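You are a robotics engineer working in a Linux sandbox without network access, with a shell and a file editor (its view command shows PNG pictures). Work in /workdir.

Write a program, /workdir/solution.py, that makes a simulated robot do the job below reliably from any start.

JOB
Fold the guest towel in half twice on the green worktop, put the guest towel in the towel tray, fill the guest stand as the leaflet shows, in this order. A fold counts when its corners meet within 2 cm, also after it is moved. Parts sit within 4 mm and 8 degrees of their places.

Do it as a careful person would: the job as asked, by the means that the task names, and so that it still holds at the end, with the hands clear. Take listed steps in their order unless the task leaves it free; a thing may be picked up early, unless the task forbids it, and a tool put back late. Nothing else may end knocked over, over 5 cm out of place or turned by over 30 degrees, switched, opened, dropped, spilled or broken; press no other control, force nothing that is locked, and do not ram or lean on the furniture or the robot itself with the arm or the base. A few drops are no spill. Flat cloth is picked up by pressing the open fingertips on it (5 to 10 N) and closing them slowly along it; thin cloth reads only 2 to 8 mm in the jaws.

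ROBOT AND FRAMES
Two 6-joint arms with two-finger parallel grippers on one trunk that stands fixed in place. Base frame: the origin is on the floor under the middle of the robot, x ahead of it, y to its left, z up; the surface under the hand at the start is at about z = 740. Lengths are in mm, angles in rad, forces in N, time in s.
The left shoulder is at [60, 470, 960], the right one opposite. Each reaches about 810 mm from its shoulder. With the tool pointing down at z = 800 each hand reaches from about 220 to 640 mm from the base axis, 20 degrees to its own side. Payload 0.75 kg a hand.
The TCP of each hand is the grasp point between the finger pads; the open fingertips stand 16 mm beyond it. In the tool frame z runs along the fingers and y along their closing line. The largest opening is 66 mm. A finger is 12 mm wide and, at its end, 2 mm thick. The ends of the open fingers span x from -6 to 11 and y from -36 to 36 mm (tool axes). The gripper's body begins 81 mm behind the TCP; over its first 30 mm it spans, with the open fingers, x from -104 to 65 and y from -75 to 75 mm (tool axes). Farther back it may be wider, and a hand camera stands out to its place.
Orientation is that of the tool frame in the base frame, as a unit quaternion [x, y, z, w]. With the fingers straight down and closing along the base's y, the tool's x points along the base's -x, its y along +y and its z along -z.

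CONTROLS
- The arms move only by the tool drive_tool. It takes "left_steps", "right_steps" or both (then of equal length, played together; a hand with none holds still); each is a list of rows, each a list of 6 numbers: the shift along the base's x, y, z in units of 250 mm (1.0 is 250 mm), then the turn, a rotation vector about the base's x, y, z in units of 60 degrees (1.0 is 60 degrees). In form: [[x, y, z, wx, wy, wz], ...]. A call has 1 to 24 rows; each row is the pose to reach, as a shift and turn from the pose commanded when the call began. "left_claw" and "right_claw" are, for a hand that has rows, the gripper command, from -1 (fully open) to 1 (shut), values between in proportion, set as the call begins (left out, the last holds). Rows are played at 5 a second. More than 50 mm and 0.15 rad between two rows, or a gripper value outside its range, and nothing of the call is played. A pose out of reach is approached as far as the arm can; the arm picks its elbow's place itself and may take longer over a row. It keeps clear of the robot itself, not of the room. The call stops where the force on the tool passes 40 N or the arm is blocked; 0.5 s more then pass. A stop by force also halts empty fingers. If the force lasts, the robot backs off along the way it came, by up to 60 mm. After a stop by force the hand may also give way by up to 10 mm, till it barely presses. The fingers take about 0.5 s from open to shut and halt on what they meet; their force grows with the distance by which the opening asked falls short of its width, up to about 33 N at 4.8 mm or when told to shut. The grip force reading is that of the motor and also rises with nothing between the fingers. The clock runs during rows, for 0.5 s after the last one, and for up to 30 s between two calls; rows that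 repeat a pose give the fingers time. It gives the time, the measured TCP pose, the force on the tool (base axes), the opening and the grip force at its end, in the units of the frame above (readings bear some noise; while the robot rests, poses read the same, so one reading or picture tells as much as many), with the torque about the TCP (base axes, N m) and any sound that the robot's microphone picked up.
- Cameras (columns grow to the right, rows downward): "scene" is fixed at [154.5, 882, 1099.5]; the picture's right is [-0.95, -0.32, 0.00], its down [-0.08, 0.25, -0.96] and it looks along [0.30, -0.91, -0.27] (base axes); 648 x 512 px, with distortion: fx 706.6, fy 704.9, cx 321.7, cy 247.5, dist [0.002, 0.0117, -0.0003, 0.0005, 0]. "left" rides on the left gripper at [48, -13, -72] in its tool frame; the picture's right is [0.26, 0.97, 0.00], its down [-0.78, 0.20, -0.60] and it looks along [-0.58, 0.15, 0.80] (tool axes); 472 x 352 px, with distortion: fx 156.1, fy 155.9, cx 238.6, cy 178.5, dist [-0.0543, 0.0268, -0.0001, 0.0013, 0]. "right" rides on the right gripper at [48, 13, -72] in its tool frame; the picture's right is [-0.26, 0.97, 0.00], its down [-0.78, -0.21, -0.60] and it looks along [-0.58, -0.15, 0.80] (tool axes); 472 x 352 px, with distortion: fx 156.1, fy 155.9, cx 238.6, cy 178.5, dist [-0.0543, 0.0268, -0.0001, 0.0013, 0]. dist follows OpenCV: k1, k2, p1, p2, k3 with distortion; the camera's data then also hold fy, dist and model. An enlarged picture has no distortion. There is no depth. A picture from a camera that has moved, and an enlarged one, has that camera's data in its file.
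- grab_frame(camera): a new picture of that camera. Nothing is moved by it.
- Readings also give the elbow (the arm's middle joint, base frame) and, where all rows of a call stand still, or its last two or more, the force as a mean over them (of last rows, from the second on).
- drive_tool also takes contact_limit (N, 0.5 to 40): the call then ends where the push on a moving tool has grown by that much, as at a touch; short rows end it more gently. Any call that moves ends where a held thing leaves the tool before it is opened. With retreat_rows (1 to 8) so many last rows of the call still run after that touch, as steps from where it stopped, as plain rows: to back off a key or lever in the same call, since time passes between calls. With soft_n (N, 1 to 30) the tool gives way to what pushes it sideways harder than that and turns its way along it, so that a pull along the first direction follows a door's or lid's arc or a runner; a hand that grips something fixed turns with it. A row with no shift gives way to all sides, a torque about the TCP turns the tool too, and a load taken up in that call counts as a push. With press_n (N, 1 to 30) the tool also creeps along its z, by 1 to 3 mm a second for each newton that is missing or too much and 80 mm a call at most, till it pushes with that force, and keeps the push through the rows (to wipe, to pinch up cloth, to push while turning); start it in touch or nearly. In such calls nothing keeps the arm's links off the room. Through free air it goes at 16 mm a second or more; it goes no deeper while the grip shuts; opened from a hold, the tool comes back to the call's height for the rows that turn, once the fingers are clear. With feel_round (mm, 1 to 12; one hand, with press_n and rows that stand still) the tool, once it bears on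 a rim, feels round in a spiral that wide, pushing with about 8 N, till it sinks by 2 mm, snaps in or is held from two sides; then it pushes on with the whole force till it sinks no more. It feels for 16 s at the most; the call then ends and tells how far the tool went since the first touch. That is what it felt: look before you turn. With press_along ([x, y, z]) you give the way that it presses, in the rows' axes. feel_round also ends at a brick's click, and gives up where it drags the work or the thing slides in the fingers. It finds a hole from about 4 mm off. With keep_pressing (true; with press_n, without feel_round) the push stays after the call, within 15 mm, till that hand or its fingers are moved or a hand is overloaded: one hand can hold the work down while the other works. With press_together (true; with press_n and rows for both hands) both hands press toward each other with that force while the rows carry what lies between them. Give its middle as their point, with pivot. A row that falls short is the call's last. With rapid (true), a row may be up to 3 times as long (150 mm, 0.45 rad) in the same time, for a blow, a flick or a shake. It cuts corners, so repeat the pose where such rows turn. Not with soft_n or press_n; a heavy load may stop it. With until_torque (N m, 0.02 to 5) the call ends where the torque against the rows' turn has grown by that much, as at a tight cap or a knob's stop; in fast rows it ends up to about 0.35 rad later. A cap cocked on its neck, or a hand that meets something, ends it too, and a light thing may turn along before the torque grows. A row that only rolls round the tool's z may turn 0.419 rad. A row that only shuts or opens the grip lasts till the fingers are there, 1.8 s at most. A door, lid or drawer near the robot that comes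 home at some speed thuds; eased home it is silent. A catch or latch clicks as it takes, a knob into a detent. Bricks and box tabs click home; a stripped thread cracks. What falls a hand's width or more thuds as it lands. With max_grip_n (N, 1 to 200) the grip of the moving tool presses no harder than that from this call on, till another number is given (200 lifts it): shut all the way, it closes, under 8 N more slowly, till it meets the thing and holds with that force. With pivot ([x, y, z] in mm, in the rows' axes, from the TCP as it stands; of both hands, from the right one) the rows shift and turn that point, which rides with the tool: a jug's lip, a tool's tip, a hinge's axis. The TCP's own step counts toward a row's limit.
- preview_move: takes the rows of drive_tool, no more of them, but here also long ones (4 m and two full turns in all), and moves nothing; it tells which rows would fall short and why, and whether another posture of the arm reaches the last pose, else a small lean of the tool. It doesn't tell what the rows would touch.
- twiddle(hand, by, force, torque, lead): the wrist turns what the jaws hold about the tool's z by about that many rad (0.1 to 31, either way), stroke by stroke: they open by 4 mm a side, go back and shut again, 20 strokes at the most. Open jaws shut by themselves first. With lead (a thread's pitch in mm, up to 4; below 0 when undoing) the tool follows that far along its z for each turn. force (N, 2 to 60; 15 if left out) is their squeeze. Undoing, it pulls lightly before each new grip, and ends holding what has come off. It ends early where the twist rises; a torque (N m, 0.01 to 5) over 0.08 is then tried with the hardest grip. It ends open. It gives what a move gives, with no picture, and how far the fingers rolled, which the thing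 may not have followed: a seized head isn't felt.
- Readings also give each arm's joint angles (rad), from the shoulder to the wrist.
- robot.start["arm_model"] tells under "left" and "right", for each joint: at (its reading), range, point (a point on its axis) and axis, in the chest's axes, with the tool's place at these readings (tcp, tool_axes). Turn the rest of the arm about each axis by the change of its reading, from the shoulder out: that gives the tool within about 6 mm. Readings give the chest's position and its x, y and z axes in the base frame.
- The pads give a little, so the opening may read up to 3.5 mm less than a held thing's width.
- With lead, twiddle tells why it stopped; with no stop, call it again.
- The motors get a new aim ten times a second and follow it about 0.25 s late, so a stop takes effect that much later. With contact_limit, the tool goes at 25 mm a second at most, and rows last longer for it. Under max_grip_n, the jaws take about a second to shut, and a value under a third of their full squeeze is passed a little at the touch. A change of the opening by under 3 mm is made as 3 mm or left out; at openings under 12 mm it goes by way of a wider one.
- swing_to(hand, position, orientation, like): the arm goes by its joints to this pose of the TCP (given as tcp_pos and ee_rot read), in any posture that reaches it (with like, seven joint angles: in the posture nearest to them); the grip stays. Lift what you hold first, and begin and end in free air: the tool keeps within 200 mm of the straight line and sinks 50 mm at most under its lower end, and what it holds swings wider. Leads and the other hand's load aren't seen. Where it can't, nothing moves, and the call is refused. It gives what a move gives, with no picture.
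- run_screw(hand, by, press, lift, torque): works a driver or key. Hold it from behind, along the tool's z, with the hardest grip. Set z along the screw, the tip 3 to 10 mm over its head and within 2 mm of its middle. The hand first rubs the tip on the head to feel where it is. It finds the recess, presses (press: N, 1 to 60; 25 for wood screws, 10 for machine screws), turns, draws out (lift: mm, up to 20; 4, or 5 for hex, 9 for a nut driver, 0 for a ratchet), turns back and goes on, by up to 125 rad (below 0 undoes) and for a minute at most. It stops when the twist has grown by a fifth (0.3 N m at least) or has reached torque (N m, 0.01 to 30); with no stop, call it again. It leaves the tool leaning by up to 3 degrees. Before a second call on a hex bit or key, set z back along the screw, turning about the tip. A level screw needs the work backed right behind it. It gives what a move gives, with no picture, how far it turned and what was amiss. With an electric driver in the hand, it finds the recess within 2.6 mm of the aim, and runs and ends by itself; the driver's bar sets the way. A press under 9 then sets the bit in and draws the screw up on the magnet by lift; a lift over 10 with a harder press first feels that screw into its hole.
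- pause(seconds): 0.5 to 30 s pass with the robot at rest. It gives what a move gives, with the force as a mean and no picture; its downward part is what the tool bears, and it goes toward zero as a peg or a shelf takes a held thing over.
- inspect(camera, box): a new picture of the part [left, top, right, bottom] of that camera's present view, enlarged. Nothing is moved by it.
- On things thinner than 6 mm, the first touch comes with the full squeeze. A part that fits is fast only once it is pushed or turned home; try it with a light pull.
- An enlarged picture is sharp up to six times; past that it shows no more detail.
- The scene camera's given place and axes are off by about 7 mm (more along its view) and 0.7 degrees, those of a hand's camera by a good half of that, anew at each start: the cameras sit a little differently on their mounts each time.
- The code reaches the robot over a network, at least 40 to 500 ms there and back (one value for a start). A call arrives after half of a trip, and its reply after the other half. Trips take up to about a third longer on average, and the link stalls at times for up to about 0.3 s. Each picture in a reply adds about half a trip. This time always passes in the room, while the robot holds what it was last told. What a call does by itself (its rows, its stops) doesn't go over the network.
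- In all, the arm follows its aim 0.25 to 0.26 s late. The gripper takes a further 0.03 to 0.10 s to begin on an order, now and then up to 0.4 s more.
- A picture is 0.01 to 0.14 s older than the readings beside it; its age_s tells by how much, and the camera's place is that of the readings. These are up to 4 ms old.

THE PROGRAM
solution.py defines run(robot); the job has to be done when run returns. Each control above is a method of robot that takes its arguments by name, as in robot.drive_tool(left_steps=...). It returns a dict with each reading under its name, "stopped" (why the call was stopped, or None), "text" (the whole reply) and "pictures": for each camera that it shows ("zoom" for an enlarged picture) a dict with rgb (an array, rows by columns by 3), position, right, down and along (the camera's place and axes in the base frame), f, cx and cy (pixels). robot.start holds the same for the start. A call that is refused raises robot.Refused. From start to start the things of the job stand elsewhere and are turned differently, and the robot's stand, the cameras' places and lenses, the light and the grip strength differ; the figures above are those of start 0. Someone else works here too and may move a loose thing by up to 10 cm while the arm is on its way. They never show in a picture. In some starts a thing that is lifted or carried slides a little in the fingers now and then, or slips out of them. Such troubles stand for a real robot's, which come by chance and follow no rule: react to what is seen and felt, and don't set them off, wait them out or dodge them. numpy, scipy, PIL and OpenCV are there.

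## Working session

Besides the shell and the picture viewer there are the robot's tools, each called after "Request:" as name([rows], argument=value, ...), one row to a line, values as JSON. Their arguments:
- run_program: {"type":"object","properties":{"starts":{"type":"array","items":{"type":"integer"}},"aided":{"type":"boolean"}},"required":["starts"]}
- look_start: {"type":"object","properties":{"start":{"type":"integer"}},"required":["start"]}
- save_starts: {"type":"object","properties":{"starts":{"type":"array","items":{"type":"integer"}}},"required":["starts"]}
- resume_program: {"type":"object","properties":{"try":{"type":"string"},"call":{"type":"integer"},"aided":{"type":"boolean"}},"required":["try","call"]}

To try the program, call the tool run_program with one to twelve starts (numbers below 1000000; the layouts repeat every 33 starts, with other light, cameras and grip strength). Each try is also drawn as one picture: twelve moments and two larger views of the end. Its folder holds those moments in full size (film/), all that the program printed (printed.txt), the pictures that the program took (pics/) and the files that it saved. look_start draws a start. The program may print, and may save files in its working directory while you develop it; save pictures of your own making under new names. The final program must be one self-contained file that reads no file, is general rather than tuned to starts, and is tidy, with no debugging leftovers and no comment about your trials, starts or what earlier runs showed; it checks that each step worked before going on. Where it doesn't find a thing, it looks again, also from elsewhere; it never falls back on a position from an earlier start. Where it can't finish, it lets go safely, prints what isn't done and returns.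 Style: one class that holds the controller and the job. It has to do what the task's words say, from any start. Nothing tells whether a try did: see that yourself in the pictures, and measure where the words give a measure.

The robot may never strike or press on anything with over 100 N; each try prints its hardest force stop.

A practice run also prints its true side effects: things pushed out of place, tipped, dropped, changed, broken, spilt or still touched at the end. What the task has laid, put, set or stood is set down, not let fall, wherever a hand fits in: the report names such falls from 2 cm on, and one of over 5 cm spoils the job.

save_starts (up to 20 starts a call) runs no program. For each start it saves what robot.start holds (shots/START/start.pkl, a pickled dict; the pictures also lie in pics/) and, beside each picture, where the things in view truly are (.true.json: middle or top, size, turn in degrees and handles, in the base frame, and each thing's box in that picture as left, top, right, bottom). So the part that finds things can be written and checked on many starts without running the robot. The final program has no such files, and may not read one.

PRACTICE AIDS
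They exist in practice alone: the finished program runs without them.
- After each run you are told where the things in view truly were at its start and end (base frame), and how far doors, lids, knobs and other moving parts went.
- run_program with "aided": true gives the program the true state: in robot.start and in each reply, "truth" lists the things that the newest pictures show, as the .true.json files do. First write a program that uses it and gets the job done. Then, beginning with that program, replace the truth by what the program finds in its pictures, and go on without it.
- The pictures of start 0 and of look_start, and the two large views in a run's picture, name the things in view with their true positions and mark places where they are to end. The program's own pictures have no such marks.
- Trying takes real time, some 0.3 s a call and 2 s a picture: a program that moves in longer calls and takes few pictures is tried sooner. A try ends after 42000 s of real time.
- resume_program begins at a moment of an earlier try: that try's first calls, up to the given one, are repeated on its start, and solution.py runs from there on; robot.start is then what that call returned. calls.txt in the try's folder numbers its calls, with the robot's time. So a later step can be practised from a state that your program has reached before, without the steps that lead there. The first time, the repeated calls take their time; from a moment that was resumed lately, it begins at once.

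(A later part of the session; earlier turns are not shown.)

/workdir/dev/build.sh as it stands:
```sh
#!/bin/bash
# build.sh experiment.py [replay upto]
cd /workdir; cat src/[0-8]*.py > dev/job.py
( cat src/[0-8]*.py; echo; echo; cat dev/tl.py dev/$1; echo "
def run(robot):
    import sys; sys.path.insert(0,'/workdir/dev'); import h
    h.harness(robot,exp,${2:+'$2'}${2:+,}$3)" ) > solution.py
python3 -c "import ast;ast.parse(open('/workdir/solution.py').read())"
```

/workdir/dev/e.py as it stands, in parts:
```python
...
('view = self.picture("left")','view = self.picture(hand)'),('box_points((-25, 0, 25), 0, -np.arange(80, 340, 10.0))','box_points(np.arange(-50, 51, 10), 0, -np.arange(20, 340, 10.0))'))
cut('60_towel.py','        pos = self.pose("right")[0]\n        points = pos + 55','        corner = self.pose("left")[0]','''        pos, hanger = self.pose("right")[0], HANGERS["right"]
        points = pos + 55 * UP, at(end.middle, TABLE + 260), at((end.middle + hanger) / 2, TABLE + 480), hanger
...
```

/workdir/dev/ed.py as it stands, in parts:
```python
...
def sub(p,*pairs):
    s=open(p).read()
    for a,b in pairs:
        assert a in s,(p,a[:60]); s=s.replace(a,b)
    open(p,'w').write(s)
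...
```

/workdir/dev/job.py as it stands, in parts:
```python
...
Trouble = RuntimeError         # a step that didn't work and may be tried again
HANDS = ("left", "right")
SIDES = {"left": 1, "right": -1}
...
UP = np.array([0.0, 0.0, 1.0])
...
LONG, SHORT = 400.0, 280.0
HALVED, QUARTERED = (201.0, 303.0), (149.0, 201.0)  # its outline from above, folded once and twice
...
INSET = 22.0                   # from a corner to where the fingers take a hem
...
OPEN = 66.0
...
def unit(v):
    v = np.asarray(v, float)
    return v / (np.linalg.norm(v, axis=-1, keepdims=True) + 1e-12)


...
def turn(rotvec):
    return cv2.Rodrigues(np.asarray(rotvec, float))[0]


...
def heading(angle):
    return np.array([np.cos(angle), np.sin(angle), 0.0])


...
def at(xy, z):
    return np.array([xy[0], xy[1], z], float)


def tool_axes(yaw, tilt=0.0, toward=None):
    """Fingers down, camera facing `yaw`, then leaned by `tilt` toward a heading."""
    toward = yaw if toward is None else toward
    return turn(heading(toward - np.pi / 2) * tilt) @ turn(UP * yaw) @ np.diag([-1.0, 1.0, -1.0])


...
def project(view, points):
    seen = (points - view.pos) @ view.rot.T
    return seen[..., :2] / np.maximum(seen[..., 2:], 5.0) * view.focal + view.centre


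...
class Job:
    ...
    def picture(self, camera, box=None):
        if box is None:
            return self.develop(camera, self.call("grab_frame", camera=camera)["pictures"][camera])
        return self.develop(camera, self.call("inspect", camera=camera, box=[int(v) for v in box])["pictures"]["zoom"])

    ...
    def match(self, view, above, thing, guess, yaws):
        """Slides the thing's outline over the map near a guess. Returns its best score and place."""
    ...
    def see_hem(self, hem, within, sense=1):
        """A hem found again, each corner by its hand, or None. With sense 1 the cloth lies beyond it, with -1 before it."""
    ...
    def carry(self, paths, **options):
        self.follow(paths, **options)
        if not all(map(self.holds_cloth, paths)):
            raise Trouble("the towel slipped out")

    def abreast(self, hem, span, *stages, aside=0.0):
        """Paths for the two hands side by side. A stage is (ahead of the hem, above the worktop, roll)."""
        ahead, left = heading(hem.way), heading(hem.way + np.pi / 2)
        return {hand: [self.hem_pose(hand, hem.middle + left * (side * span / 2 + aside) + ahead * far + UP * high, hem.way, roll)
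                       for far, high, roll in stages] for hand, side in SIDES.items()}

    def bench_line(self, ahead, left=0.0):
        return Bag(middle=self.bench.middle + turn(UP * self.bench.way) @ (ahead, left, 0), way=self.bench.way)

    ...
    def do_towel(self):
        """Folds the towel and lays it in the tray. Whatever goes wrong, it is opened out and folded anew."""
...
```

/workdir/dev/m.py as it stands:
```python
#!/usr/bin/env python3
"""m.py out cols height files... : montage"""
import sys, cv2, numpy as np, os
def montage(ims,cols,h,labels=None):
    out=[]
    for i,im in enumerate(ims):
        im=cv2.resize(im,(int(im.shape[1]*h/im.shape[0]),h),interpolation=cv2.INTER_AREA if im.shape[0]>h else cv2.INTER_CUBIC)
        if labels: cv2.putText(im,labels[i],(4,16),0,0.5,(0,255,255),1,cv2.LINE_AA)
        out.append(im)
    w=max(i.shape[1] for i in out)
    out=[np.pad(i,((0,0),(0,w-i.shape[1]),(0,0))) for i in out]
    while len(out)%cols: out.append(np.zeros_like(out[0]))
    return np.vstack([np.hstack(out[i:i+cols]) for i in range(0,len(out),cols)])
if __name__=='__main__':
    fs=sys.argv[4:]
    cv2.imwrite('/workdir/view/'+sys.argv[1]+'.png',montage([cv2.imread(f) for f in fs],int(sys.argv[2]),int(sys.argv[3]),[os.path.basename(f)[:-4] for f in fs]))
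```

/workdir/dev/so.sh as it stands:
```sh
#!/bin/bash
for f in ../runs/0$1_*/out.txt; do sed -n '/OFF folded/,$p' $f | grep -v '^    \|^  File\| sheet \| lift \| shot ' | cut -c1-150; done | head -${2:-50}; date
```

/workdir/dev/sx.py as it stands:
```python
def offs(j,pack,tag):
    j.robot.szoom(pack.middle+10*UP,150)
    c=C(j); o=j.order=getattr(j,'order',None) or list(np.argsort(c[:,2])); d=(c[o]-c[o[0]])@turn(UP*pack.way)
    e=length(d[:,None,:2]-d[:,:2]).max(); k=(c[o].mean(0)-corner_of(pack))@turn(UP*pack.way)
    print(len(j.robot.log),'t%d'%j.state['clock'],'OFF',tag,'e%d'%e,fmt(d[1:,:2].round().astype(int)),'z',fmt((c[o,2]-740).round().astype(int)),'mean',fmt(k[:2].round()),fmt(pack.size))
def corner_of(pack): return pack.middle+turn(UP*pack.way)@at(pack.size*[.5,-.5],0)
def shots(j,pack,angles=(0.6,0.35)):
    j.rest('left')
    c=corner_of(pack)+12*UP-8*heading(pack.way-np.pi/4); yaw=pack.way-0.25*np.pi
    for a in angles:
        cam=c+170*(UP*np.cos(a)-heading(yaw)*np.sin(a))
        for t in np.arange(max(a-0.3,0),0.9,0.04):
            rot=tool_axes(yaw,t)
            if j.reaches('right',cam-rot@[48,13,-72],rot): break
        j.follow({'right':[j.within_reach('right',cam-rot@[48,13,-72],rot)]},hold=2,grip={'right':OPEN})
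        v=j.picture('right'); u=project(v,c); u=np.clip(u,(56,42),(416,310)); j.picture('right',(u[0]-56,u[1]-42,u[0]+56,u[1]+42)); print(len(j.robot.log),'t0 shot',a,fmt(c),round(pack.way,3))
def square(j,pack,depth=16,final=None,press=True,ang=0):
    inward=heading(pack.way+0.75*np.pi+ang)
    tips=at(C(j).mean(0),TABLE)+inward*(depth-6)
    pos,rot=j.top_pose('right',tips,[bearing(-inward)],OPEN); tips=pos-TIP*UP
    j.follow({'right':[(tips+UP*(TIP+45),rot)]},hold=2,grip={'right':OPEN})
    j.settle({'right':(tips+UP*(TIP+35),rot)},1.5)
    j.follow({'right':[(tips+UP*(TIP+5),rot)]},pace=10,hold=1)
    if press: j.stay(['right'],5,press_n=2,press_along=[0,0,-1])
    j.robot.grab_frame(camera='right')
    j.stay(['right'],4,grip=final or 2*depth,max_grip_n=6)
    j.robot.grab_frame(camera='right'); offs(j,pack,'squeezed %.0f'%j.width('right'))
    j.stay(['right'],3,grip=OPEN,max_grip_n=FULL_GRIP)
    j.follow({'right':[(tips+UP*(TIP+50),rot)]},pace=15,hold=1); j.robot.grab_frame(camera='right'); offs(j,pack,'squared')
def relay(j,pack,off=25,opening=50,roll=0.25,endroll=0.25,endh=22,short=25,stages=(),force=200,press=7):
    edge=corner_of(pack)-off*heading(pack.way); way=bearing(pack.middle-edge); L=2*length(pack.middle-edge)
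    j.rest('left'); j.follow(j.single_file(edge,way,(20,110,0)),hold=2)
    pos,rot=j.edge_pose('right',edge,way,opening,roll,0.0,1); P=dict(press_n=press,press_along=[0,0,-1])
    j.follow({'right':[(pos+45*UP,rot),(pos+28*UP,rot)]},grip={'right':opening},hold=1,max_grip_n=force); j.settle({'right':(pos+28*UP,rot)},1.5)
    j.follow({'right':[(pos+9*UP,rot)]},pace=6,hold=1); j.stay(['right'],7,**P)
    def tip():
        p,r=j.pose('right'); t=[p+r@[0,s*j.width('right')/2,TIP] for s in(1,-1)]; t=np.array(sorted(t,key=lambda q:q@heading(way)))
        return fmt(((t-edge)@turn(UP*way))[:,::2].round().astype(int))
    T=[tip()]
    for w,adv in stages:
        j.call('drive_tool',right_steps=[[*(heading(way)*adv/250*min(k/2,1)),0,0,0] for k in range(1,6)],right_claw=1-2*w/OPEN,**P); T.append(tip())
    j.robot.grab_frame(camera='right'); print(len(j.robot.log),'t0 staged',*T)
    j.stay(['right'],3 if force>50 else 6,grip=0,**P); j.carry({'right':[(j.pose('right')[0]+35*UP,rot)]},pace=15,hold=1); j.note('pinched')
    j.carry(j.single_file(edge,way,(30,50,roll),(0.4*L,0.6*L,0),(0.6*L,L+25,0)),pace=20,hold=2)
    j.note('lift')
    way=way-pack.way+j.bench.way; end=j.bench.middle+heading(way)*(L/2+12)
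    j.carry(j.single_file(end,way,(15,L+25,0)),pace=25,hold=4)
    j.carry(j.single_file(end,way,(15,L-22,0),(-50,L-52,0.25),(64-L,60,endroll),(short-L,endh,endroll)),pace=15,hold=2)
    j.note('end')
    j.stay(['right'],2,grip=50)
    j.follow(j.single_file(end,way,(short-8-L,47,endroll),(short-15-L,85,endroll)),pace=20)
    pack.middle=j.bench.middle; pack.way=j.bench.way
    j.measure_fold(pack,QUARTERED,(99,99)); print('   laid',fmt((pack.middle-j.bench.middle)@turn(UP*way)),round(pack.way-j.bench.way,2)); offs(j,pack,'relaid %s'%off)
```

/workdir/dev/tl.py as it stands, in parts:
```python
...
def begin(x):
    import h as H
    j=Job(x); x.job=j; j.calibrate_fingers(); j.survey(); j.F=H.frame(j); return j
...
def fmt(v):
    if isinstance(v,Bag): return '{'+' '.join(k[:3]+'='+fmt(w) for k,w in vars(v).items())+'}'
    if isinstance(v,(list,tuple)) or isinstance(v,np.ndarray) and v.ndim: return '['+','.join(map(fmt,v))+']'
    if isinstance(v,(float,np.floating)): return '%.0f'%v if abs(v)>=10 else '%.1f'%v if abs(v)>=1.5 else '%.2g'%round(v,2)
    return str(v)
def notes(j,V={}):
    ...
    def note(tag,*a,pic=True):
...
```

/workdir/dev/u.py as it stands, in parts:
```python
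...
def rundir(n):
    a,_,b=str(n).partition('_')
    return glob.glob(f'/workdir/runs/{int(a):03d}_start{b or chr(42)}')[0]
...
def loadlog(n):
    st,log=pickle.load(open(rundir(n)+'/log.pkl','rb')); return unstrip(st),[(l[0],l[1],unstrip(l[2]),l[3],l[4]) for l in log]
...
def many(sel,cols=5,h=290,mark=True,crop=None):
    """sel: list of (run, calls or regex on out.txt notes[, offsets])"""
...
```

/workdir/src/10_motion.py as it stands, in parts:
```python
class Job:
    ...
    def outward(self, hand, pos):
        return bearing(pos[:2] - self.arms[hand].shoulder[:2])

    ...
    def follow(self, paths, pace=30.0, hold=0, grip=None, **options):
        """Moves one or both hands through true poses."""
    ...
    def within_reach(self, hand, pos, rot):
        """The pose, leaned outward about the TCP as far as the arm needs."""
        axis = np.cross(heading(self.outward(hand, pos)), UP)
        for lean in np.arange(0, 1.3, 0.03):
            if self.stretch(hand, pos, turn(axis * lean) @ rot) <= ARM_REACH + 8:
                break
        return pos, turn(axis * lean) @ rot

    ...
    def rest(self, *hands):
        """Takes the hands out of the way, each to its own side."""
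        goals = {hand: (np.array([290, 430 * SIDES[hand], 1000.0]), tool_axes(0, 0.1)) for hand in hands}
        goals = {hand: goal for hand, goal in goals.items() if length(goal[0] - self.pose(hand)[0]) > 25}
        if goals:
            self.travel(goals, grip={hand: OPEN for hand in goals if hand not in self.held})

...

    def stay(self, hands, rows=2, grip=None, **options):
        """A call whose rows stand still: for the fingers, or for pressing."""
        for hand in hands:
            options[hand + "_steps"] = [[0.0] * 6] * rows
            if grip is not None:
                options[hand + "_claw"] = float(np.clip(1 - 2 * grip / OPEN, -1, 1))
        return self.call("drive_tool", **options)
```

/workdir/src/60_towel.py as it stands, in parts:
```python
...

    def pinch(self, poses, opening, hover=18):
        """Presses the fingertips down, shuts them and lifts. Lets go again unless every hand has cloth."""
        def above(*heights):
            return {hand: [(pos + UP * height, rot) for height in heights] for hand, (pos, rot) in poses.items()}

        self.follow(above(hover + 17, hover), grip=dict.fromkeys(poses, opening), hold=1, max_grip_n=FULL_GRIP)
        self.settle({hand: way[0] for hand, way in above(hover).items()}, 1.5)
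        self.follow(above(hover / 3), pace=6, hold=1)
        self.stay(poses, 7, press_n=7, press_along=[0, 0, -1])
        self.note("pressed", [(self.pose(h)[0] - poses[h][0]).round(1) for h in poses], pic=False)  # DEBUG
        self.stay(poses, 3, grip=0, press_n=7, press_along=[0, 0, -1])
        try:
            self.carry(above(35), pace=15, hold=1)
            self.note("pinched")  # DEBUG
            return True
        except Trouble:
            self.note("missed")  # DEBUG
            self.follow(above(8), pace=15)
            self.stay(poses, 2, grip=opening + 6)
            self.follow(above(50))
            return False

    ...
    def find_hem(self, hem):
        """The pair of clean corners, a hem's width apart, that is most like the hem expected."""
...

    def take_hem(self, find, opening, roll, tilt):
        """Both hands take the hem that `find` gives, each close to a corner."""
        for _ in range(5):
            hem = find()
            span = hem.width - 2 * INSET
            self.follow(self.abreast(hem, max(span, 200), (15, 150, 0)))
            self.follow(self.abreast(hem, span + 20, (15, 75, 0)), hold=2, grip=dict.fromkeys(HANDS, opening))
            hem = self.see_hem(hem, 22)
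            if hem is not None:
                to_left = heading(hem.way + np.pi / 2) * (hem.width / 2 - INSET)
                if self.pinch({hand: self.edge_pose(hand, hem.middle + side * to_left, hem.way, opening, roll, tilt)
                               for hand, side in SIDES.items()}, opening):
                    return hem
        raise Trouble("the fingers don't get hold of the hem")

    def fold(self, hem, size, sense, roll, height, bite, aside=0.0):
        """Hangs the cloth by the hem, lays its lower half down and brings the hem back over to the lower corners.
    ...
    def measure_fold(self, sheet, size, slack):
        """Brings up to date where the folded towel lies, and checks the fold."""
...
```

Request:
resume_program(try="037_start2", call=337, aided=true)

```text
start 2: the program ran to its end; ended at 636 s after 100 calls; force stops 0; side effects: none; picture: runs/041_start2/film.png
truly, at the start (base frame, mm): guest towel middle [461.0, -57.0, 763.0], its own corners [[373.0, -38.0, 743.0], [450.0, -124.0, 743.0], [573.0, -151.0, 743.0], [384.0, -25.0, 770.0]], 24% lying open; green worktop top [620.0, -25.0, 740.0], turned -95.0 degrees; cotton pot middle [507.0, 516.0, 761.0], turned -97.0 degrees; guest tumbler middle [439.0, 387.0, 776.0], turned 172.0 degrees; wrapped guest soap middle [489.0, 176.0, 754.0], turned -27.0 degrees; blue miniature middle [361.0, 386.0, 777.0], turned -118.0 degrees; yellow miniature middle [453.0, 458.0, 777.0], turned 13.0 degrees; red miniature middle [432.0, 164.0, 777.0], turned 4.0 degrees; purple miniature middle [371.0, 38.0, 777.0], turned -26.0 degrees; pot lid middle [351.0, 284.0, 747.0], turned 122.0 degrees; tumbler cover middle [325.0, 139.0, 747.0], turned -111.0 degrees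; guest stand middle [586.0, 324.0, 751.0], turned -95.0 degrees
truly, at the end (base frame, mm): guest towel middle [491.0, -89.0, 754.0], its own corners [[596.0, -117.0, 743.0], [602.0, -108.0, 764.0], [604.0, -106.0, 754.0], [603.0, -104.0, 746.0]], 26% lying open; green worktop top [620.0, -25.0, 740.0], turned -95.0 degrees; towel tray top [550.0, -430.0, 744.0], turned -68.0 degrees; cotton pot middle [507.0, 516.0, 761.0], turned -97.0 degrees; guest tumbler middle [439.0, 387.0, 776.0], turned 172.0 degrees; wrapped guest soap middle [642.0, 492.0, 754.0], turned 85.0 degrees; blue miniature middle [361.0, 386.0, 777.0], turned -118.0 degrees; yellow miniature middle [453.0, 458.0, 777.0], turned 13.0 degrees; red miniature middle [430.0, 300.0, 777.0], turned 31.0 degrees; purple miniature middle [397.0, 220.0, 777.0], turned -9.0 degrees; pot lid middle [351.0, 284.0, 747.0], turned 122.0 degrees; tumbler cover middle [318.0, 186.0, 747.0], turned -85.0 degrees; towel tray middle [550.0, -430.0, 752.0], turned -68.0 degrees; guest stand middle [586.0, 324.0, 751.0], turned -95.0 degrees
```

```bash
cd /workdir/dev; ./so.sh 41; python3 -c "
from u import *
many([('41_2',[346,349]),('41_2','staged',[0,4,5,11])],5,260)"
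```

```text
342 t490 OFF folded e17 [[16,6],[15,-2],[10,-1]] z [3,6,13,28] mean [-9.0,1] [150,201]
359 t0 staged [[-5,-4],[50,20]] [[-1,-4],[45,15]] [[5,-4],[41,11]] [[15,-4],[40,7]]
363 t522 pinched  r12{0:[-40,-30,3],1:[-56,-13,-25],2:[-57,-23,-15],3:[-59,-27,-0]}
370 t534 end  C[[39,-95,25],[61,-85,51],[63,-89,38],[60,-87,30]]
   laid [-3.0,8.4,0] 0.05
377 t541 OFF relaid 75 e16 [[13,6],[17,2],[16,3]] z [4,3,10,24] mean [-10,3.0] [150,197]
394 t0 staged [[-5,-4],[50,19]] [[-2,-3],[43,15]] [[6,-3],[41,11]] [[15,-3],[41,7]]
398 t575 pinched  r13{0:[-18,-34,3],1:[-51,-9,-35],2:[-54,-22,-23],3:[-51,-30,-10]}
405 t588 end  C[[40,-92,28],[70,-67,70],[76,-74,59],[74,-82,43]]
   laid [-3.1,-2.8,0] 0.09
412 t595 OFF relaid 55 e14 [[13,5],[14,4],[11,2]] z [3,6,15,28] mean [-8.0,3.0] [147,198]
419 t0 staged [[-4,-2],[61,10]]
423 t614 pinched  r10{0:[-13,-33,10],1:[-57,6,-35],2:[-62,-7,-32],3:[-31,-42,-4]}
430 t626 end  C[[33,-85,15],[71,-61,70],[76,-76,64],[50,-98,25]]
   laid [-17,4.4,0] 0.14
437 t633 OFF relaid 55 e14 [[14,5],[13,3],[11,3]] z [3,6,14,24] mean [-7.0,2.0] [147,197]
[437 t634 r406] end
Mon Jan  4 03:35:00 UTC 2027
```

View /workdir/view/a.png

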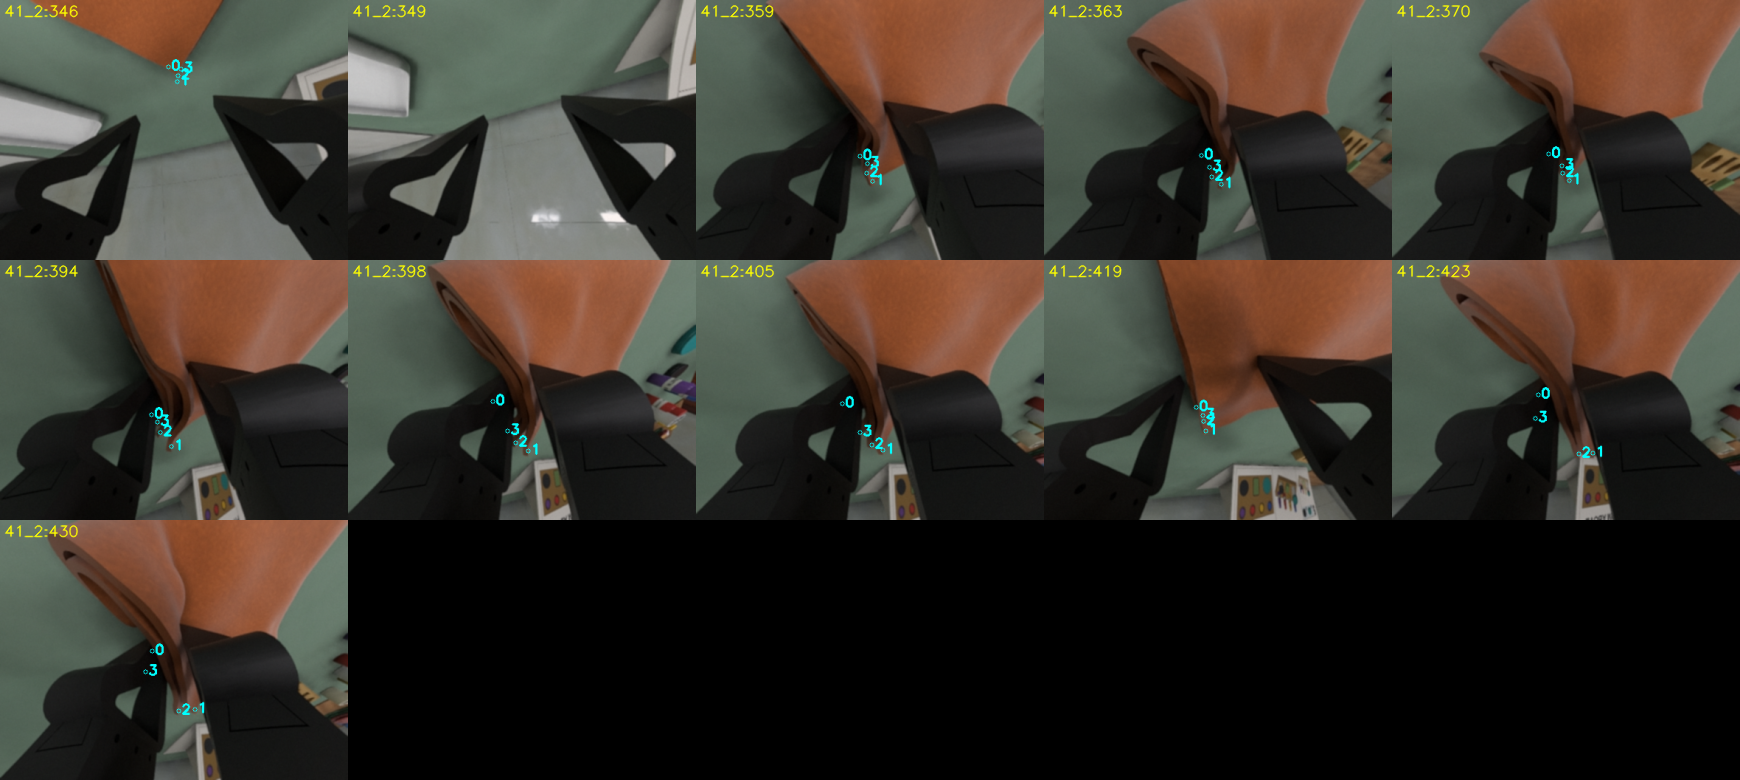

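```bash
cd /workdir/dev; awk '/^205 /,/CYCLE/' ../runs/032_start1/out.txt | cut -c1-170 | head -20; python3 -c "
from u import *
import re
L=[int(k) for k in re.findall(r'(\d+) t\d+ (?:hang|back|end|sheet|lift)',open(rundir('32_1')+'/out.txt').read()) if 205<int(k)<262]
st,log=loadlog('32_1'); L=[i+1 for i,l in enumerate(log) if 214<i<258 and l[0]=='inspect']
many([('32_1',L+[238,239])],5,260)"
```

```text
205 t318 sheet {mid=[455,-129,740] way=0.75 siz=[203,296] fil=0.95} C[[-87,142,4],[-78,-132,3],[-76,-141,8],[-92,133,7]]
209 t326 hover [[100,153],[-90,144]] C[[-87,142,4],[-78,-132,3],[-76,-141,8],[-92,133,7]]
213 t333 pressed [[0,0.7,0.2],[1.5,0.8,-0.2]]
218 t337 pinched  l5.7{} r6.0{0:[15,1,9],3:[14,-1,-16]}
221 t346 hang  C[[-113,-99,275],[-117,-105,25],[-106,-104,22],[-110,-100,300]]
226 t352 back [[-62,98],[-80,-90]] C[[4,-91,68],[-77,-89,10],[-72,-92,4],[0,-92,93]]
230 t356 back [[-63,94],[-82,-89]] C[[-41,-92,49],[-82,-89,10],[-76,-92,4],[-49,-92,72]]
234 t358 end  C[[-56,-91,33],[-85,-89,10],[-79,-93,4],[-64,-91,55]]
240 t364 sheet {mid=[429,-146,740] way=0.72 siz=[148,197] fil=0.93} C[[-71,-86,16],[-84,-91,10],[-79,-94,4],[-72,-92,36]]
CYCLE {'sense': -1, 'roll': -0.2, 'bite': 36} {mid=[444,-140,740] way=0.7 mer=17 roo=23}
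```

View /workdir/view/a.png

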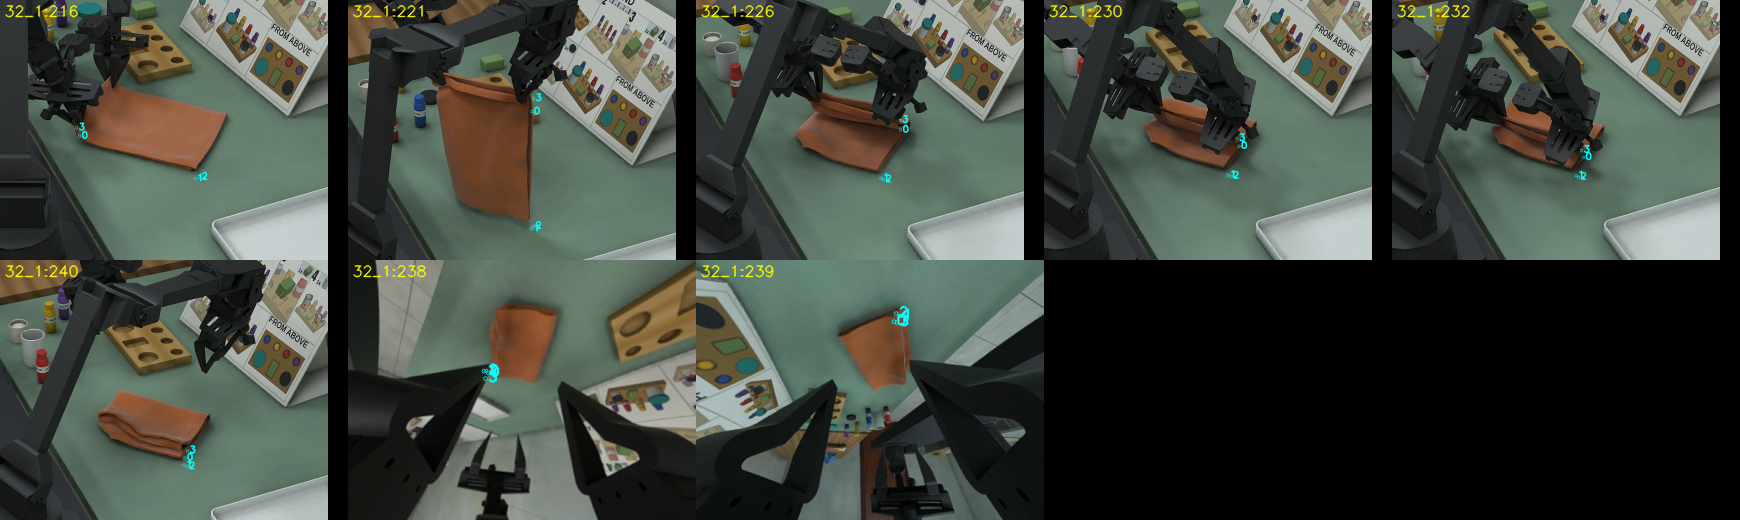

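```bash
cd /workdir/dev; cat ed.py; python3 - <<'E'
from ed import *
sub('60_towel.py',
('''    def pinch(self, poses, opening, hover=18):
        """Presses the fingertips down, shuts them and lifts. Lets go again unless every hand has cloth."""
''','''    def pinch(self, poses, opening, hover=18, scoop=()):
        """Presses the fingertips down, shuts them and lifts. Lets go again unless every hand has cloth.

        For several layers the lower finger scoops along the worktop first, in stages of (opening, advance).
        """
'''),
('''        self.stay(poses, 3, grip=0, press_n=7, press_along=[0, 0, -1])
''','''        for width, advance in scoop:
            shifts = {hand: advance * unit(at(rot[:, 1] * rot[2, 1], 0)) for hand, (_, rot) in poses.items()}
            self.stay(poses, 5, grip=width, shifts=shifts, press_n=7, press_along=[0, 0, -1])
        self.stay(poses, 3, grip=0, press_n=7, press_along=[0, 0, -1])
'''),
("def take_hem(self, find, opening, roll, tilt):","def take_hem(self, find, opening, roll, tilt, scoop=()):"),
("for hand, side in SIDES.items()}, opening):","for hand, side in SIDES.items()}, opening, scoop=scoop):"))
sub('10_motion.py',
('''    def stay(self, hands, rows=2, grip=None, **options):
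        """A call whose rows stand still: for the fingers, or for pressing."""
        for hand in hands:
            options[hand + "_steps"] = [[0.0] * 6] * rows
''','''    def stay(self, hands, rows=2, grip=None, shifts=None, **options):
        """A call whose rows stand still, after a small shift at the most: for the fingers, or for pressing."""
        for hand in hands:
            options[hand + "_steps"] = [np.r_[shifts[hand] / 250 if shifts else np.zeros(3), 0, 0, 0].tolist()] * rows
'''))
E
cat >> sx.py <<'E'
def fold2(j,sheet,sense=1,opening=50,proll=0.3,scoop=((40,4),(28,2)),roll=0.4,height=26,bite=32,aside=0):
    def left_edge():
        j.measure_fold(sheet, HALVED, (10, 22)); print('OFF folded once')
        way = sheet.way - np.pi / 2
        return Bag(middle=sheet.middle - heading(way) * sheet.size[1] / 2, way=way, width=sheet.size[0])
    pack=j.fold(j.take_hem(left_edge,opening,proll,0.4,scoop),SHORT,sense,roll,height,bite,aside); pack.sense=sense
    j.measure_fold(pack,QUARTERED,(99,99)); offs(j,pack,'twice'); return pack
E
python3 - <<'E'
s=open('sx.py').read()
s=s.replace("at(pack.size*[.5,-.5],0)","at(pack.size*[.5*-pack.sense,-.5],0)").replace("corner_of(pack)-off*heading","corner_of(pack)+pack.sense*off*heading")
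s=s.replace("d=(c[o]-c[o[0]])@turn(UP*pack.way)","d=(c[o]-c[o[0]])@turn(UP*pack.way)*[-pack.sense,1,1]")
a=s.index("def shots"); b=s.index("def square")
s=s[:a]+'''def shots(j,pack,angles=(0.7,0.35)):
    j.rest('left'); c=corner_of(pack)+12*UP; c+=8*unit(pack.middle-c); yaw=j.outward('right',c)
    for a in angles:
        rot=tool_axes(yaw,a-0.25); cam=c+170*(UP*np.cos(a)-heading(yaw)*np.sin(a))
        j.follow({'right':[j.within_reach('right',cam-rot@[48,13,-72],rot)]},hold=2,grip={'right':OPEN})
        v=j.picture('right'); u=np.clip(project(v,c),(56,42),(416,310)); j.picture('right',(u[0]-56,u[1]-42,u[0]+56,u[1]+42)); print(len(j.robot.log),'t0 shot',a,fmt(c),round(pack.way,3))
'''+s[b:]
open('sx.py','w').write(s)
E
cat > sy.sh <<'E'
#!/bin/bash
# sy.sh run call 'code'
cat sx.py > s2.py; cat >> s2.py <<F
def exp(x):
    j=begin(x); notes(j); j.stow=lambda p:None
    def twice(hem):
        sheet=j.fold(j.take_hem(lambda: j.find_hem(hem), 36, 0.1, 0.35), LONG, 1, 0.5, 18, 22, -12)
        j.check_fold=lambda *a:None
        try: $3
        except Trouble as e: print('TROUBLE',e)
    j.fold_twice=twice; j.do_towel()
F
./build.sh s2.py $1 $2
E
chmod +x sy.sh; ./sy.sh 37_2 298 'pack=fold2(j,sheet); shots(j,pack); relay(j,pack,65,60,0.4,stages=[(50,5),(40,4),(28,0)]); shots(j,pack)'; python3 rp.py 37_2 310 | tail -3 | cut -c1-150
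```

```text
import os
os.chdir('/workdir/src')
def sub(p,*pairs):
    s=open(p).read()
    for a,b in pairs:
        assert a in s,(p,a[:60]); s=s.replace(a,b)
    open(p,'w').write(s)
def cut(p,a,b,new):
    s=open(p).read(); i=s.index(a); k=s.index(b,i) if b else len(s); open(p,'w').write(s[:i]+new+s[k:])
302 t418 sheet {mid=[483,-75,740] way=0.59 siz=[203,300] fil=0.93} C[[-93,-140,3],[-94,140,3],[-95,124,9],[-89,-151,9]]
OFF folded once
306 t425 hover [[100,137],[-96,139]] C[[-93,-140,3],[-94,140,3],[-95,124,9],[-89,-151,9]]
```

Request:
resume_program(try="037_start2", call=298, aided=true)

```text
start 2: the program ran to its end; ended at 488 s after 36 calls; force stops 0; side effects: guest towel is still touched; picture: runs/042_start2/film.png
truly, at the start (base frame, mm): guest towel middle [461.0, -57.0, 763.0], its own corners [[373.0, -38.0, 743.0], [450.0, -124.0, 743.0], [573.0, -151.0, 743.0], [384.0, -25.0, 770.0]], 24% lying open; green worktop top [620.0, -25.0, 740.0], turned -95.0 degrees; cotton pot middle [507.0, 516.0, 761.0], turned -97.0 degrees; guest tumbler middle [439.0, 387.0, 776.0], turned 172.0 degrees; wrapped guest soap middle [489.0, 176.0, 754.0], turned -27.0 degrees; blue miniature middle [361.0, 386.0, 777.0], turned -118.0 degrees; yellow miniature middle [453.0, 458.0, 777.0], turned 13.0 degrees; red miniature middle [432.0, 164.0, 777.0], turned 4.0 degrees; purple miniature middle [371.0, 38.0, 777.0], turned -26.0 degrees; pot lid middle [351.0, 284.0, 747.0], turned 122.0 degrees; tumbler cover middle [325.0, 139.0, 747.0], turned -111.0 degrees; guest stand middle [586.0, 324.0, 751.0], turned -95.0 degrees
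truly, at the end (base frame, mm): guest towel middle [503.0, -48.0, 764.0], its own corners [[434.0, -199.0, 743.0], [611.0, -93.0, 833.0], [609.0, -91.0, 841.0], [458.0, -187.0, 744.0]], 40% lying open; green worktop top [620.0, -25.0, 740.0], turned -95.0 degrees; towel tray top [550.0, -430.0, 744.0], turned -68.0 degrees; cotton pot middle [507.0, 516.0, 761.0], turned -97.0 degrees; guest tumbler middle [439.0, 387.0, 776.0], turned 172.0 degrees; wrapped guest soap middle [642.0, 492.0, 754.0], turned 85.0 degrees; blue miniature middle [361.0, 386.0, 777.0], turned -118.0 degrees; yellow miniature middle [453.0, 458.0, 777.0], turned 13.0 degrees; red miniature middle [430.0, 300.0, 777.0], turned 31.0 degrees; purple miniature middle [397.0, 220.0, 777.0], turned -9.0 degrees; pot lid middle [351.0, 284.0, 747.0], turned 122.0 degrees; tumbler cover middle [318.0, 186.0, 747.0], turned -85.0 degrees; guest stand middle [586.0, 324.0, 751.0], turned -95.0 degrees; towel tray middle [550.0, -430.0, 752.0], turned -68.0 degrees; leaflet middle [815.0, 278.0, 873.0], turned -89.0 degrees
```

```bash
cd /workdir/dev; ./so.sh 42; python3 -c "
from u import *
import re
L=[int(k) for k in re.findall(r'(\d+) t\d+ (?:hang|end|OFF|shot)',open(rundir('42_2')+'/out.txt').read()) if 298<int(k)]
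many([('42_2',L)],5,280)"
```

```text
OFF folded once
306 t448 hover [[100,137],[-96,139]] C[[-93,-140,3],[-94,140,3],[-95,124,9],[-89,-151,9]]
310 t455 pressed [[0.5,-1.1,1.1],[1.4,-1,-2.3]]
317 t466 pinched  l7.0{} r4.2{1:[9,1,2],2:[9,-2,-5]}
320 t474 hang  C[[-145,-109,8],[-142,-103,284],[-139,-99,290],[-137,-107,12]]
326 t481 back [None,[-112,-84]] C[[-111,-83,3],[13,-95,73],[14,-92,80],[-84,-86,4]]
330 t484 back [None,None] C[[-111,-83,3],[55,-96,85],[56,-93,92],[-84,-86,4]]
334 t486 back [None,None] C[[-111,-83,3],[95,-96,93],[94,-93,101],[-84,-86,4]]
TROUBLE the lower corners don't lie flat
[334 t487 r313] end
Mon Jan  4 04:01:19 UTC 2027
```

View /workdir/view/a.png

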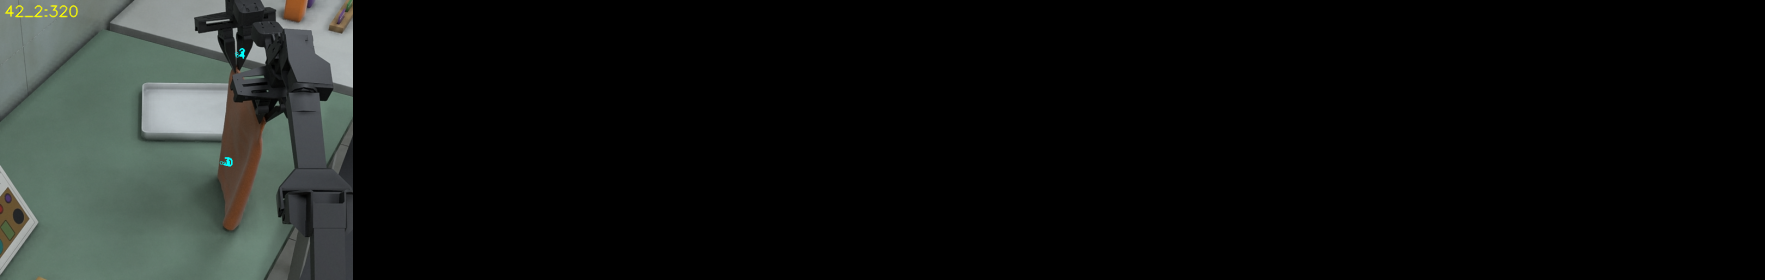

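```bash
cd /workdir/dev; cat >> sx.py <<'E'
def foldx(self, hem, size, sense, roll, height, bite, aside=0.0, hang=260, flat=(235,45), arc=((170,95),(115,95)), wipe=0):
    def lead(*stages, aside=0.0, **options):
        self.carry(self.abreast(foot, span, *[(sense * far, high, lean) for far, high, lean in stages], aside=aside), **options)
    span, half = hem.width - 2 * INSET, size / 2
    foot = Bag(**vars(self.bench_line(-sense * half / 2)), width=hem.width)
    self.carry(self.abreast(hem, span, (half / 2, 0.55 * hang, 0), (half / 2, hang + 20, 0)))
    lead((-70, hang + 20, 0), aside=-10 * sense, hold=5, pace=25)
    self.note("hang")
    lead((30, hang - 14, 0), (0.6 * half, hang - 0.28 * half, 0), (half + 45, hang - half - 12, 0), pace=20)
    self.note("lay")
    lead((*flat, 0), pace=15)
    self.note("flat")
    lead(*[(*a, 0.2 * roll) for a in arc], pace=20)
    for attempt in range(3):
        lead((bite + 55 + 20 * attempt, 65 + 10 * attempt, 0.6 * roll), pace=15, hold=2)
        found = self.see_hem(foot, 60, sense)
        if found is not None:
            break
        foot.middle = foot.middle + 20 * sense * heading(foot.way)
    else:
        raise Trouble("the lower corners don't lie flat")
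    foot = found
    lead((bite + 14, height + 18, roll), aside=aside, pace=15, hold=2)
    foot = self.see_hem(foot, 25, sense) or foot
    lead((bite, height, roll), aside=aside, pace=10, hold=1)
    self.note("end")
    self.stay(HANDS, 2, grip=44)
    self.follow(self.abreast(foot, span + 10, (sense * (bite - 15), height + 12, roll),
                             (sense * (bite - 25), height + 50, roll), aside=aside), pace=20)
    return Bag(middle=foot.middle + heading(foot.way) * sense * half / 2, way=foot.way)
E
sed -i 's/height=26,bite=32,aside=0):/height=26,bite=32,aside=0,**k):/; s/pack=j.fold(j.take_hem(left_edge,opening,proll,0.4,scoop),SHORT,sense,roll,height,bite,aside)/pack=foldx(j,j.take_hem(left_edge,opening,proll,0.4,scoop),SHORT,sense,roll,height,bite,aside,**k)/' sx.py
./sy.sh 37_2 298 'pack=fold2(j,sheet,bite=26); shots(j,pack)'
cat > sv.sh <<'E'
#!/bin/bash
python3 -c "
from u import *
import re
L=[int(k) for k in re.findall(r'(\d+) t\d+ (?:$3)',open(rundir('$1')+'/out.txt').read()) if $2<int(k)]
many([('$1',L)$4],5,280)"
E
chmod +x sv.sh
```

```text
(no output)
```

Request:
resume_program(try="037_start2", call=298, aided=true)

```text
start 2: the program ran to its end; ended at 507 s after 55 calls; force stops 0; side effects: none; picture: runs/043_start2/film.png
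truly, at the start (base frame, mm): guest towel middle [461.0, -57.0, 763.0], its own corners [[373.0, -38.0, 743.0], [450.0, -124.0, 743.0], [573.0, -151.0, 743.0], [384.0, -25.0, 770.0]], 24% lying open; green worktop top [620.0, -25.0, 740.0], turned -95.0 degrees; cotton pot middle [507.0, 516.0, 761.0], turned -97.0 degrees; guest tumbler middle [439.0, 387.0, 776.0], turned 172.0 degrees; wrapped guest soap middle [489.0, 176.0, 754.0], turned -27.0 degrees; blue miniature middle [361.0, 386.0, 777.0], turned -118.0 degrees; yellow miniature middle [453.0, 458.0, 777.0], turned 13.0 degrees; red miniature middle [432.0, 164.0, 777.0], turned 4.0 degrees; purple miniature middle [371.0, 38.0, 777.0], turned -26.0 degrees; pot lid middle [351.0, 284.0, 747.0], turned 122.0 degrees; tumbler cover middle [325.0, 139.0, 747.0], turned -111.0 degrees; guest stand middle [586.0, 324.0, 751.0], turned -95.0 degrees
truly, at the end (base frame, mm): guest towel middle [483.0, -63.0, 752.0], its own corners [[468.0, -184.0, 743.0], [481.0, -180.0, 754.0], [483.0, -178.0, 762.0], [480.0, -173.0, 743.0]], 28% lying open; green worktop top [620.0, -25.0, 740.0], turned -95.0 degrees; towel tray top [550.0, -430.0, 744.0], turned -68.0 degrees; cotton pot middle [507.0, 516.0, 761.0], turned -97.0 degrees; guest tumbler middle [439.0, 387.0, 776.0], turned 172.0 degrees; wrapped guest soap middle [642.0, 492.0, 754.0], turned 85.0 degrees; blue miniature middle [361.0, 386.0, 777.0], turned -118.0 degrees; yellow miniature middle [453.0, 458.0, 777.0], turned 13.0 degrees; red miniature middle [430.0, 300.0, 777.0], turned 31.0 degrees; purple miniature middle [397.0, 220.0, 777.0], turned -9.0 degrees; pot lid middle [351.0, 284.0, 747.0], turned 122.0 degrees; tumbler cover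 middle [318.0, 186.0, 747.0], turned -85.0 degrees; towel tray middle [550.0, -430.0, 752.0], turned -68.0 degrees; guest stand middle [586.0, 324.0, 751.0], turned -95.0 degrees
```

```bash
cd /workdir/dev; ./so.sh 43; ./sv.sh 43_2 298 'lay|flat|back|end|OFF|shot' ",('42_2',[324,326])"
```

```text
OFF folded once
306 t446 hover [[101,137],[-96,139]] C[[-93,-140,3],[-94,140,3],[-95,124,9],[-89,-151,9]]
312 t455 pressed [[1.5,-1.4,1.8],[-0.1,0.3,-2.7]]
319 t466 pinched  l7.4{} r4.2{1:[10,0,3],2:[12,-2,-2]}
322 t474 hang  C[[-150,-113,21],[-143,-102,296],[-140,-104,301],[-141,-108,24]]
324 t479 lay  C[[-92,-85,4],[103,-89,101],[103,-90,107],[-75,-82,3]]
326 t481 flat  C[[-74,-90,4],[159,-94,46],[157,-95,52],[-57,-87,3]]
331 t485 back [[-67,101],[-76,-87]] C[[-74,-89,4],[5,-94,77],[7,-96,82],[-58,-86,3]]
335 t488 back [[-59,102],[-75,-86]] C[[-74,-90,4],[-40,-89,55],[-40,-89,60],[-58,-86,3]]
339 t490 end  C[[-74,-90,3],[-54,-89,36],[-53,-91,41],[-58,-87,3]]
346 t495 OFF twice e16 [[-16,3],[-13,-3],[-16,-3]] z [3,3,14,22] mean [14,0] [153,201]
[353 t507 r380] end
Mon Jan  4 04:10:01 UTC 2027
```

View /workdir/view/a.png

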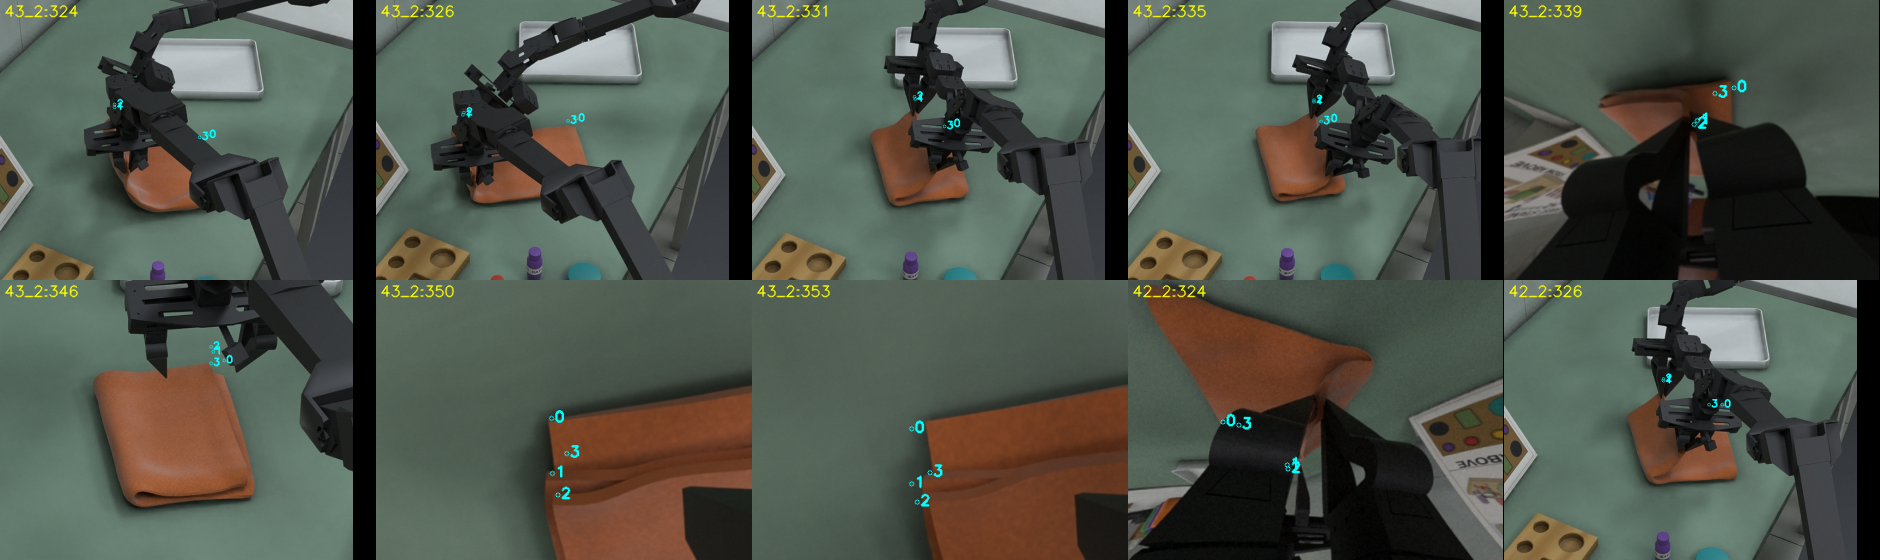

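```bash
cd /workdir/dev; cat > f2.py <<'E'
import sys,re,glob,numpy as np
for r in sys.argv[1:]:
  for f in sorted(glob.glob('/workdir/runs/%03d_*/out.txt'%int(r))):
    st={}
    for l in open(f):
        m=re.match(r'(\d+) t\d+ (\w+) (.*)',l)
        if not m: continue
        if m[2]=='sheet':
            C=np.array(eval(l[l.index(' C[')+2:]))
            if np.ptp(C[:,1])<100 and 'end' in st and 'sheet' in st:
                g=lambda k:np.array(eval(st[k][st[k].index('C[')+1:])); S,H,E=g('sheet'),g('hang'),g('end')
                lo=[k for k in np.argsort(S[:,2]) if S[k,1]<0]; hi=[k for k in np.argsort(S[:,2]) if S[k,1]>0]  # former lower, former upper
                T=eval(st['pinched'][st['pinched'].rindex('{'):]); W=re.findall(r'[lr]([\d.]+)',st['pinched'])
                B=eval(st['back'][:st['back'].index(' C')])[1] or [np.nan]*2; s=np.sign(C[:,0].mean())
                try: print(f.split('/')[-2][1:].replace('start','').ljust(5),m[1],'L%3d R%3d'%(S[hi[0],1]-S[hi[1],1],S[lo[0],1]-S[lo[1],1]),'w',W[1].ljust(3),'bite %2d %2d x %2d %2d'%(16-T[hi[0]][2],16-T[hi[1]][2],T[hi[0]][0],T[hi[1]][0]),
                  'hangd %3d'%(H[lo[1],2]-H[lo[0],2]),'| rel seen: end',*['%3.0f'%v for v in s*(E[lo+hi,0]-B[0])],'fin',*['%3.0f'%v for v in s*(C[lo+hi,0]-B[0])],'y',*['%3.0f'%v for v in C[lo+hi,1]-B[1]])
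                except KeyError: pass
                st={}; continue
        st[m[2]]=m[3]
E
python3 f2.py 33 34 35 36 37 43
```

```text
33_27 364 L 17 R 10 w 6.5 bite  5 20 x 18 13 hangd   2 | rel seen: end  -7   4 -42 -36 fin  -7   3 -13  -8 y  -2   3  -4   0
34_22 240 L 12 R  6 w 5.7 bite  9 29 x 17 10 hangd   5 | rel seen: end  -4  -3 -43 -33 fin  -4  -3 -12   1 y   0  -2   3   4
35_22 259 L 11 R  7 w 6.1 bite  6 32 x 18 11 hangd   9 | rel seen: end -13  -4 -42 -38 fin -13  -4 -11   9 y   5  -2   4   6
35_22 516 L  5 R  2 w 7.6 bite  6 30 x 17  1 hangd   7 | rel seen: end  -3  -2 -40 -31 fin  -3  -2 -10   5 y   4  -1   6   9
35_9  413 L -2 R  7 w 8.4 bite  4 32 x 12 13 hangd   4 | rel seen: end  -8  -6 -44 -48 fin -12  -9 -22 -10 y  -4  -7   1  -3
36_11 320 L 10 R  8 w 5.8 bite  4 29 x 14  7 hangd   7 | rel seen: end  -8  -3 -42 -36 fin  -7  -1 -13   6 y  12   0  18  12
36_16 515 L  7 R  5 w 5.9 bite  5 31 x 17  0 hangd  11 | rel seen: end  -5  -3 -44 -38 fin  -5  -3 -16   5 y   8  -3   3   3
36_20 334 L  9 R  4 w 7.7 bite 11 34 x 14  8 hangd   8 | rel seen: end  -8  -2 -40 -38 fin  -8  -2  -9   5 y   2   1   9   9
36_27 458 L 12 R  5 w 7.2 bite  7 30 x 17  9 hangd   6 | rel seen: end  -7  -3 -43 -37 fin -10  -6 -20  -5 y  -1  -4  -1   1
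36_9  455 L  6 R  4 w 4.5 bite 24 33 x  8 10 hangd  11 | rel seen: end  -1  -3 -46 -44 fin  -5  -6 -20   3 y   6  -5   0   3
36_9  662 L  8 R  0 w 5.9 bite  8 31 x 17  6 hangd  16 | rel seen: end  -2  -9 -45 -44 fin  -8 -14 -23  -4 y   8  -5   0   3
37_0  267 L 16 R 13 w 6.0 bite  5 26 x 19  5 hangd   4 | rel seen: end  -9  -2 -41 -31 fin  -9  -3 -15   0 y  -1   1   4   6
37_1  284 L 17 R 12 w 6.3 bite  3 27 x 17 12 hangd   2 | rel seen: end -11  -7 -43 -40 fin -11  -7 -15  -5 y  -1  -4   5   3
37_10 327 L 18 R 13 w 5.9 bite  5 20 x 18 18 hangd  -2 | rel seen: end -16  -2 -35 -35 fin -17  -3  -8   1 y  -3  -3  -1  -4
37_12 642 L 13 R 11 w 4.9 bite 20 29 x 13 17 hangd  11 | rel seen: end  -5  -5 -42 -40 fin  -5  -5 -17  -4 y  11   0   8   4
37_18 647 L 16 R 13 w 6.2 bite 10 22 x 11 11 hangd  -1 | rel seen: end  -7  -4 -38 -34 fin  -7  -4 -27 -13 y   8  -1   6   1
37_2  341 L 16 R 11 w 6.2 bite  8 23 x 16 13 hangd   0 | rel seen: end -18  -1 -47 -36 fin -16   0  -5  -1 y  -2   4  -3  -3
37_3  314 L 17 R 11 w 4.2 bite 14 23 x 12 12 hangd   1 | rel seen: end -10   3 -37 -32 fin -11   3 -21 -11 y  -6  -7   2  -2
37_4  472 L 18 R 13 w 6.5 bite  6 21 x 16 17 hangd  -3 | rel seen: end -17  -1 -40 -37 fin -20  -5 -15 -10 y  -4   4   0  -2
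37_5  465 L 17 R 12 w 6.1 bite  6 26 x 15 11 hangd  -2 | rel seen: end -21  -6 -42 -34 fin -21  -6 -11  -1 y  -2  -2   6   5
37_6  606 L 19 R 15 w 6.1 bite  3 20 x  9  8 hangd  -1 | rel seen: end -21  -6 -43 -38 fin -22  -6 -19  -9 y  -1   4   9   8
43_2  345 L 16 R 11 w 4.2 bite 13 18 x 10 12 hangd   3 | rel seen: end  -1 -17 -21 -22 fin  -1 -17 -14 -16 y  -4  -1  -8  -7
```

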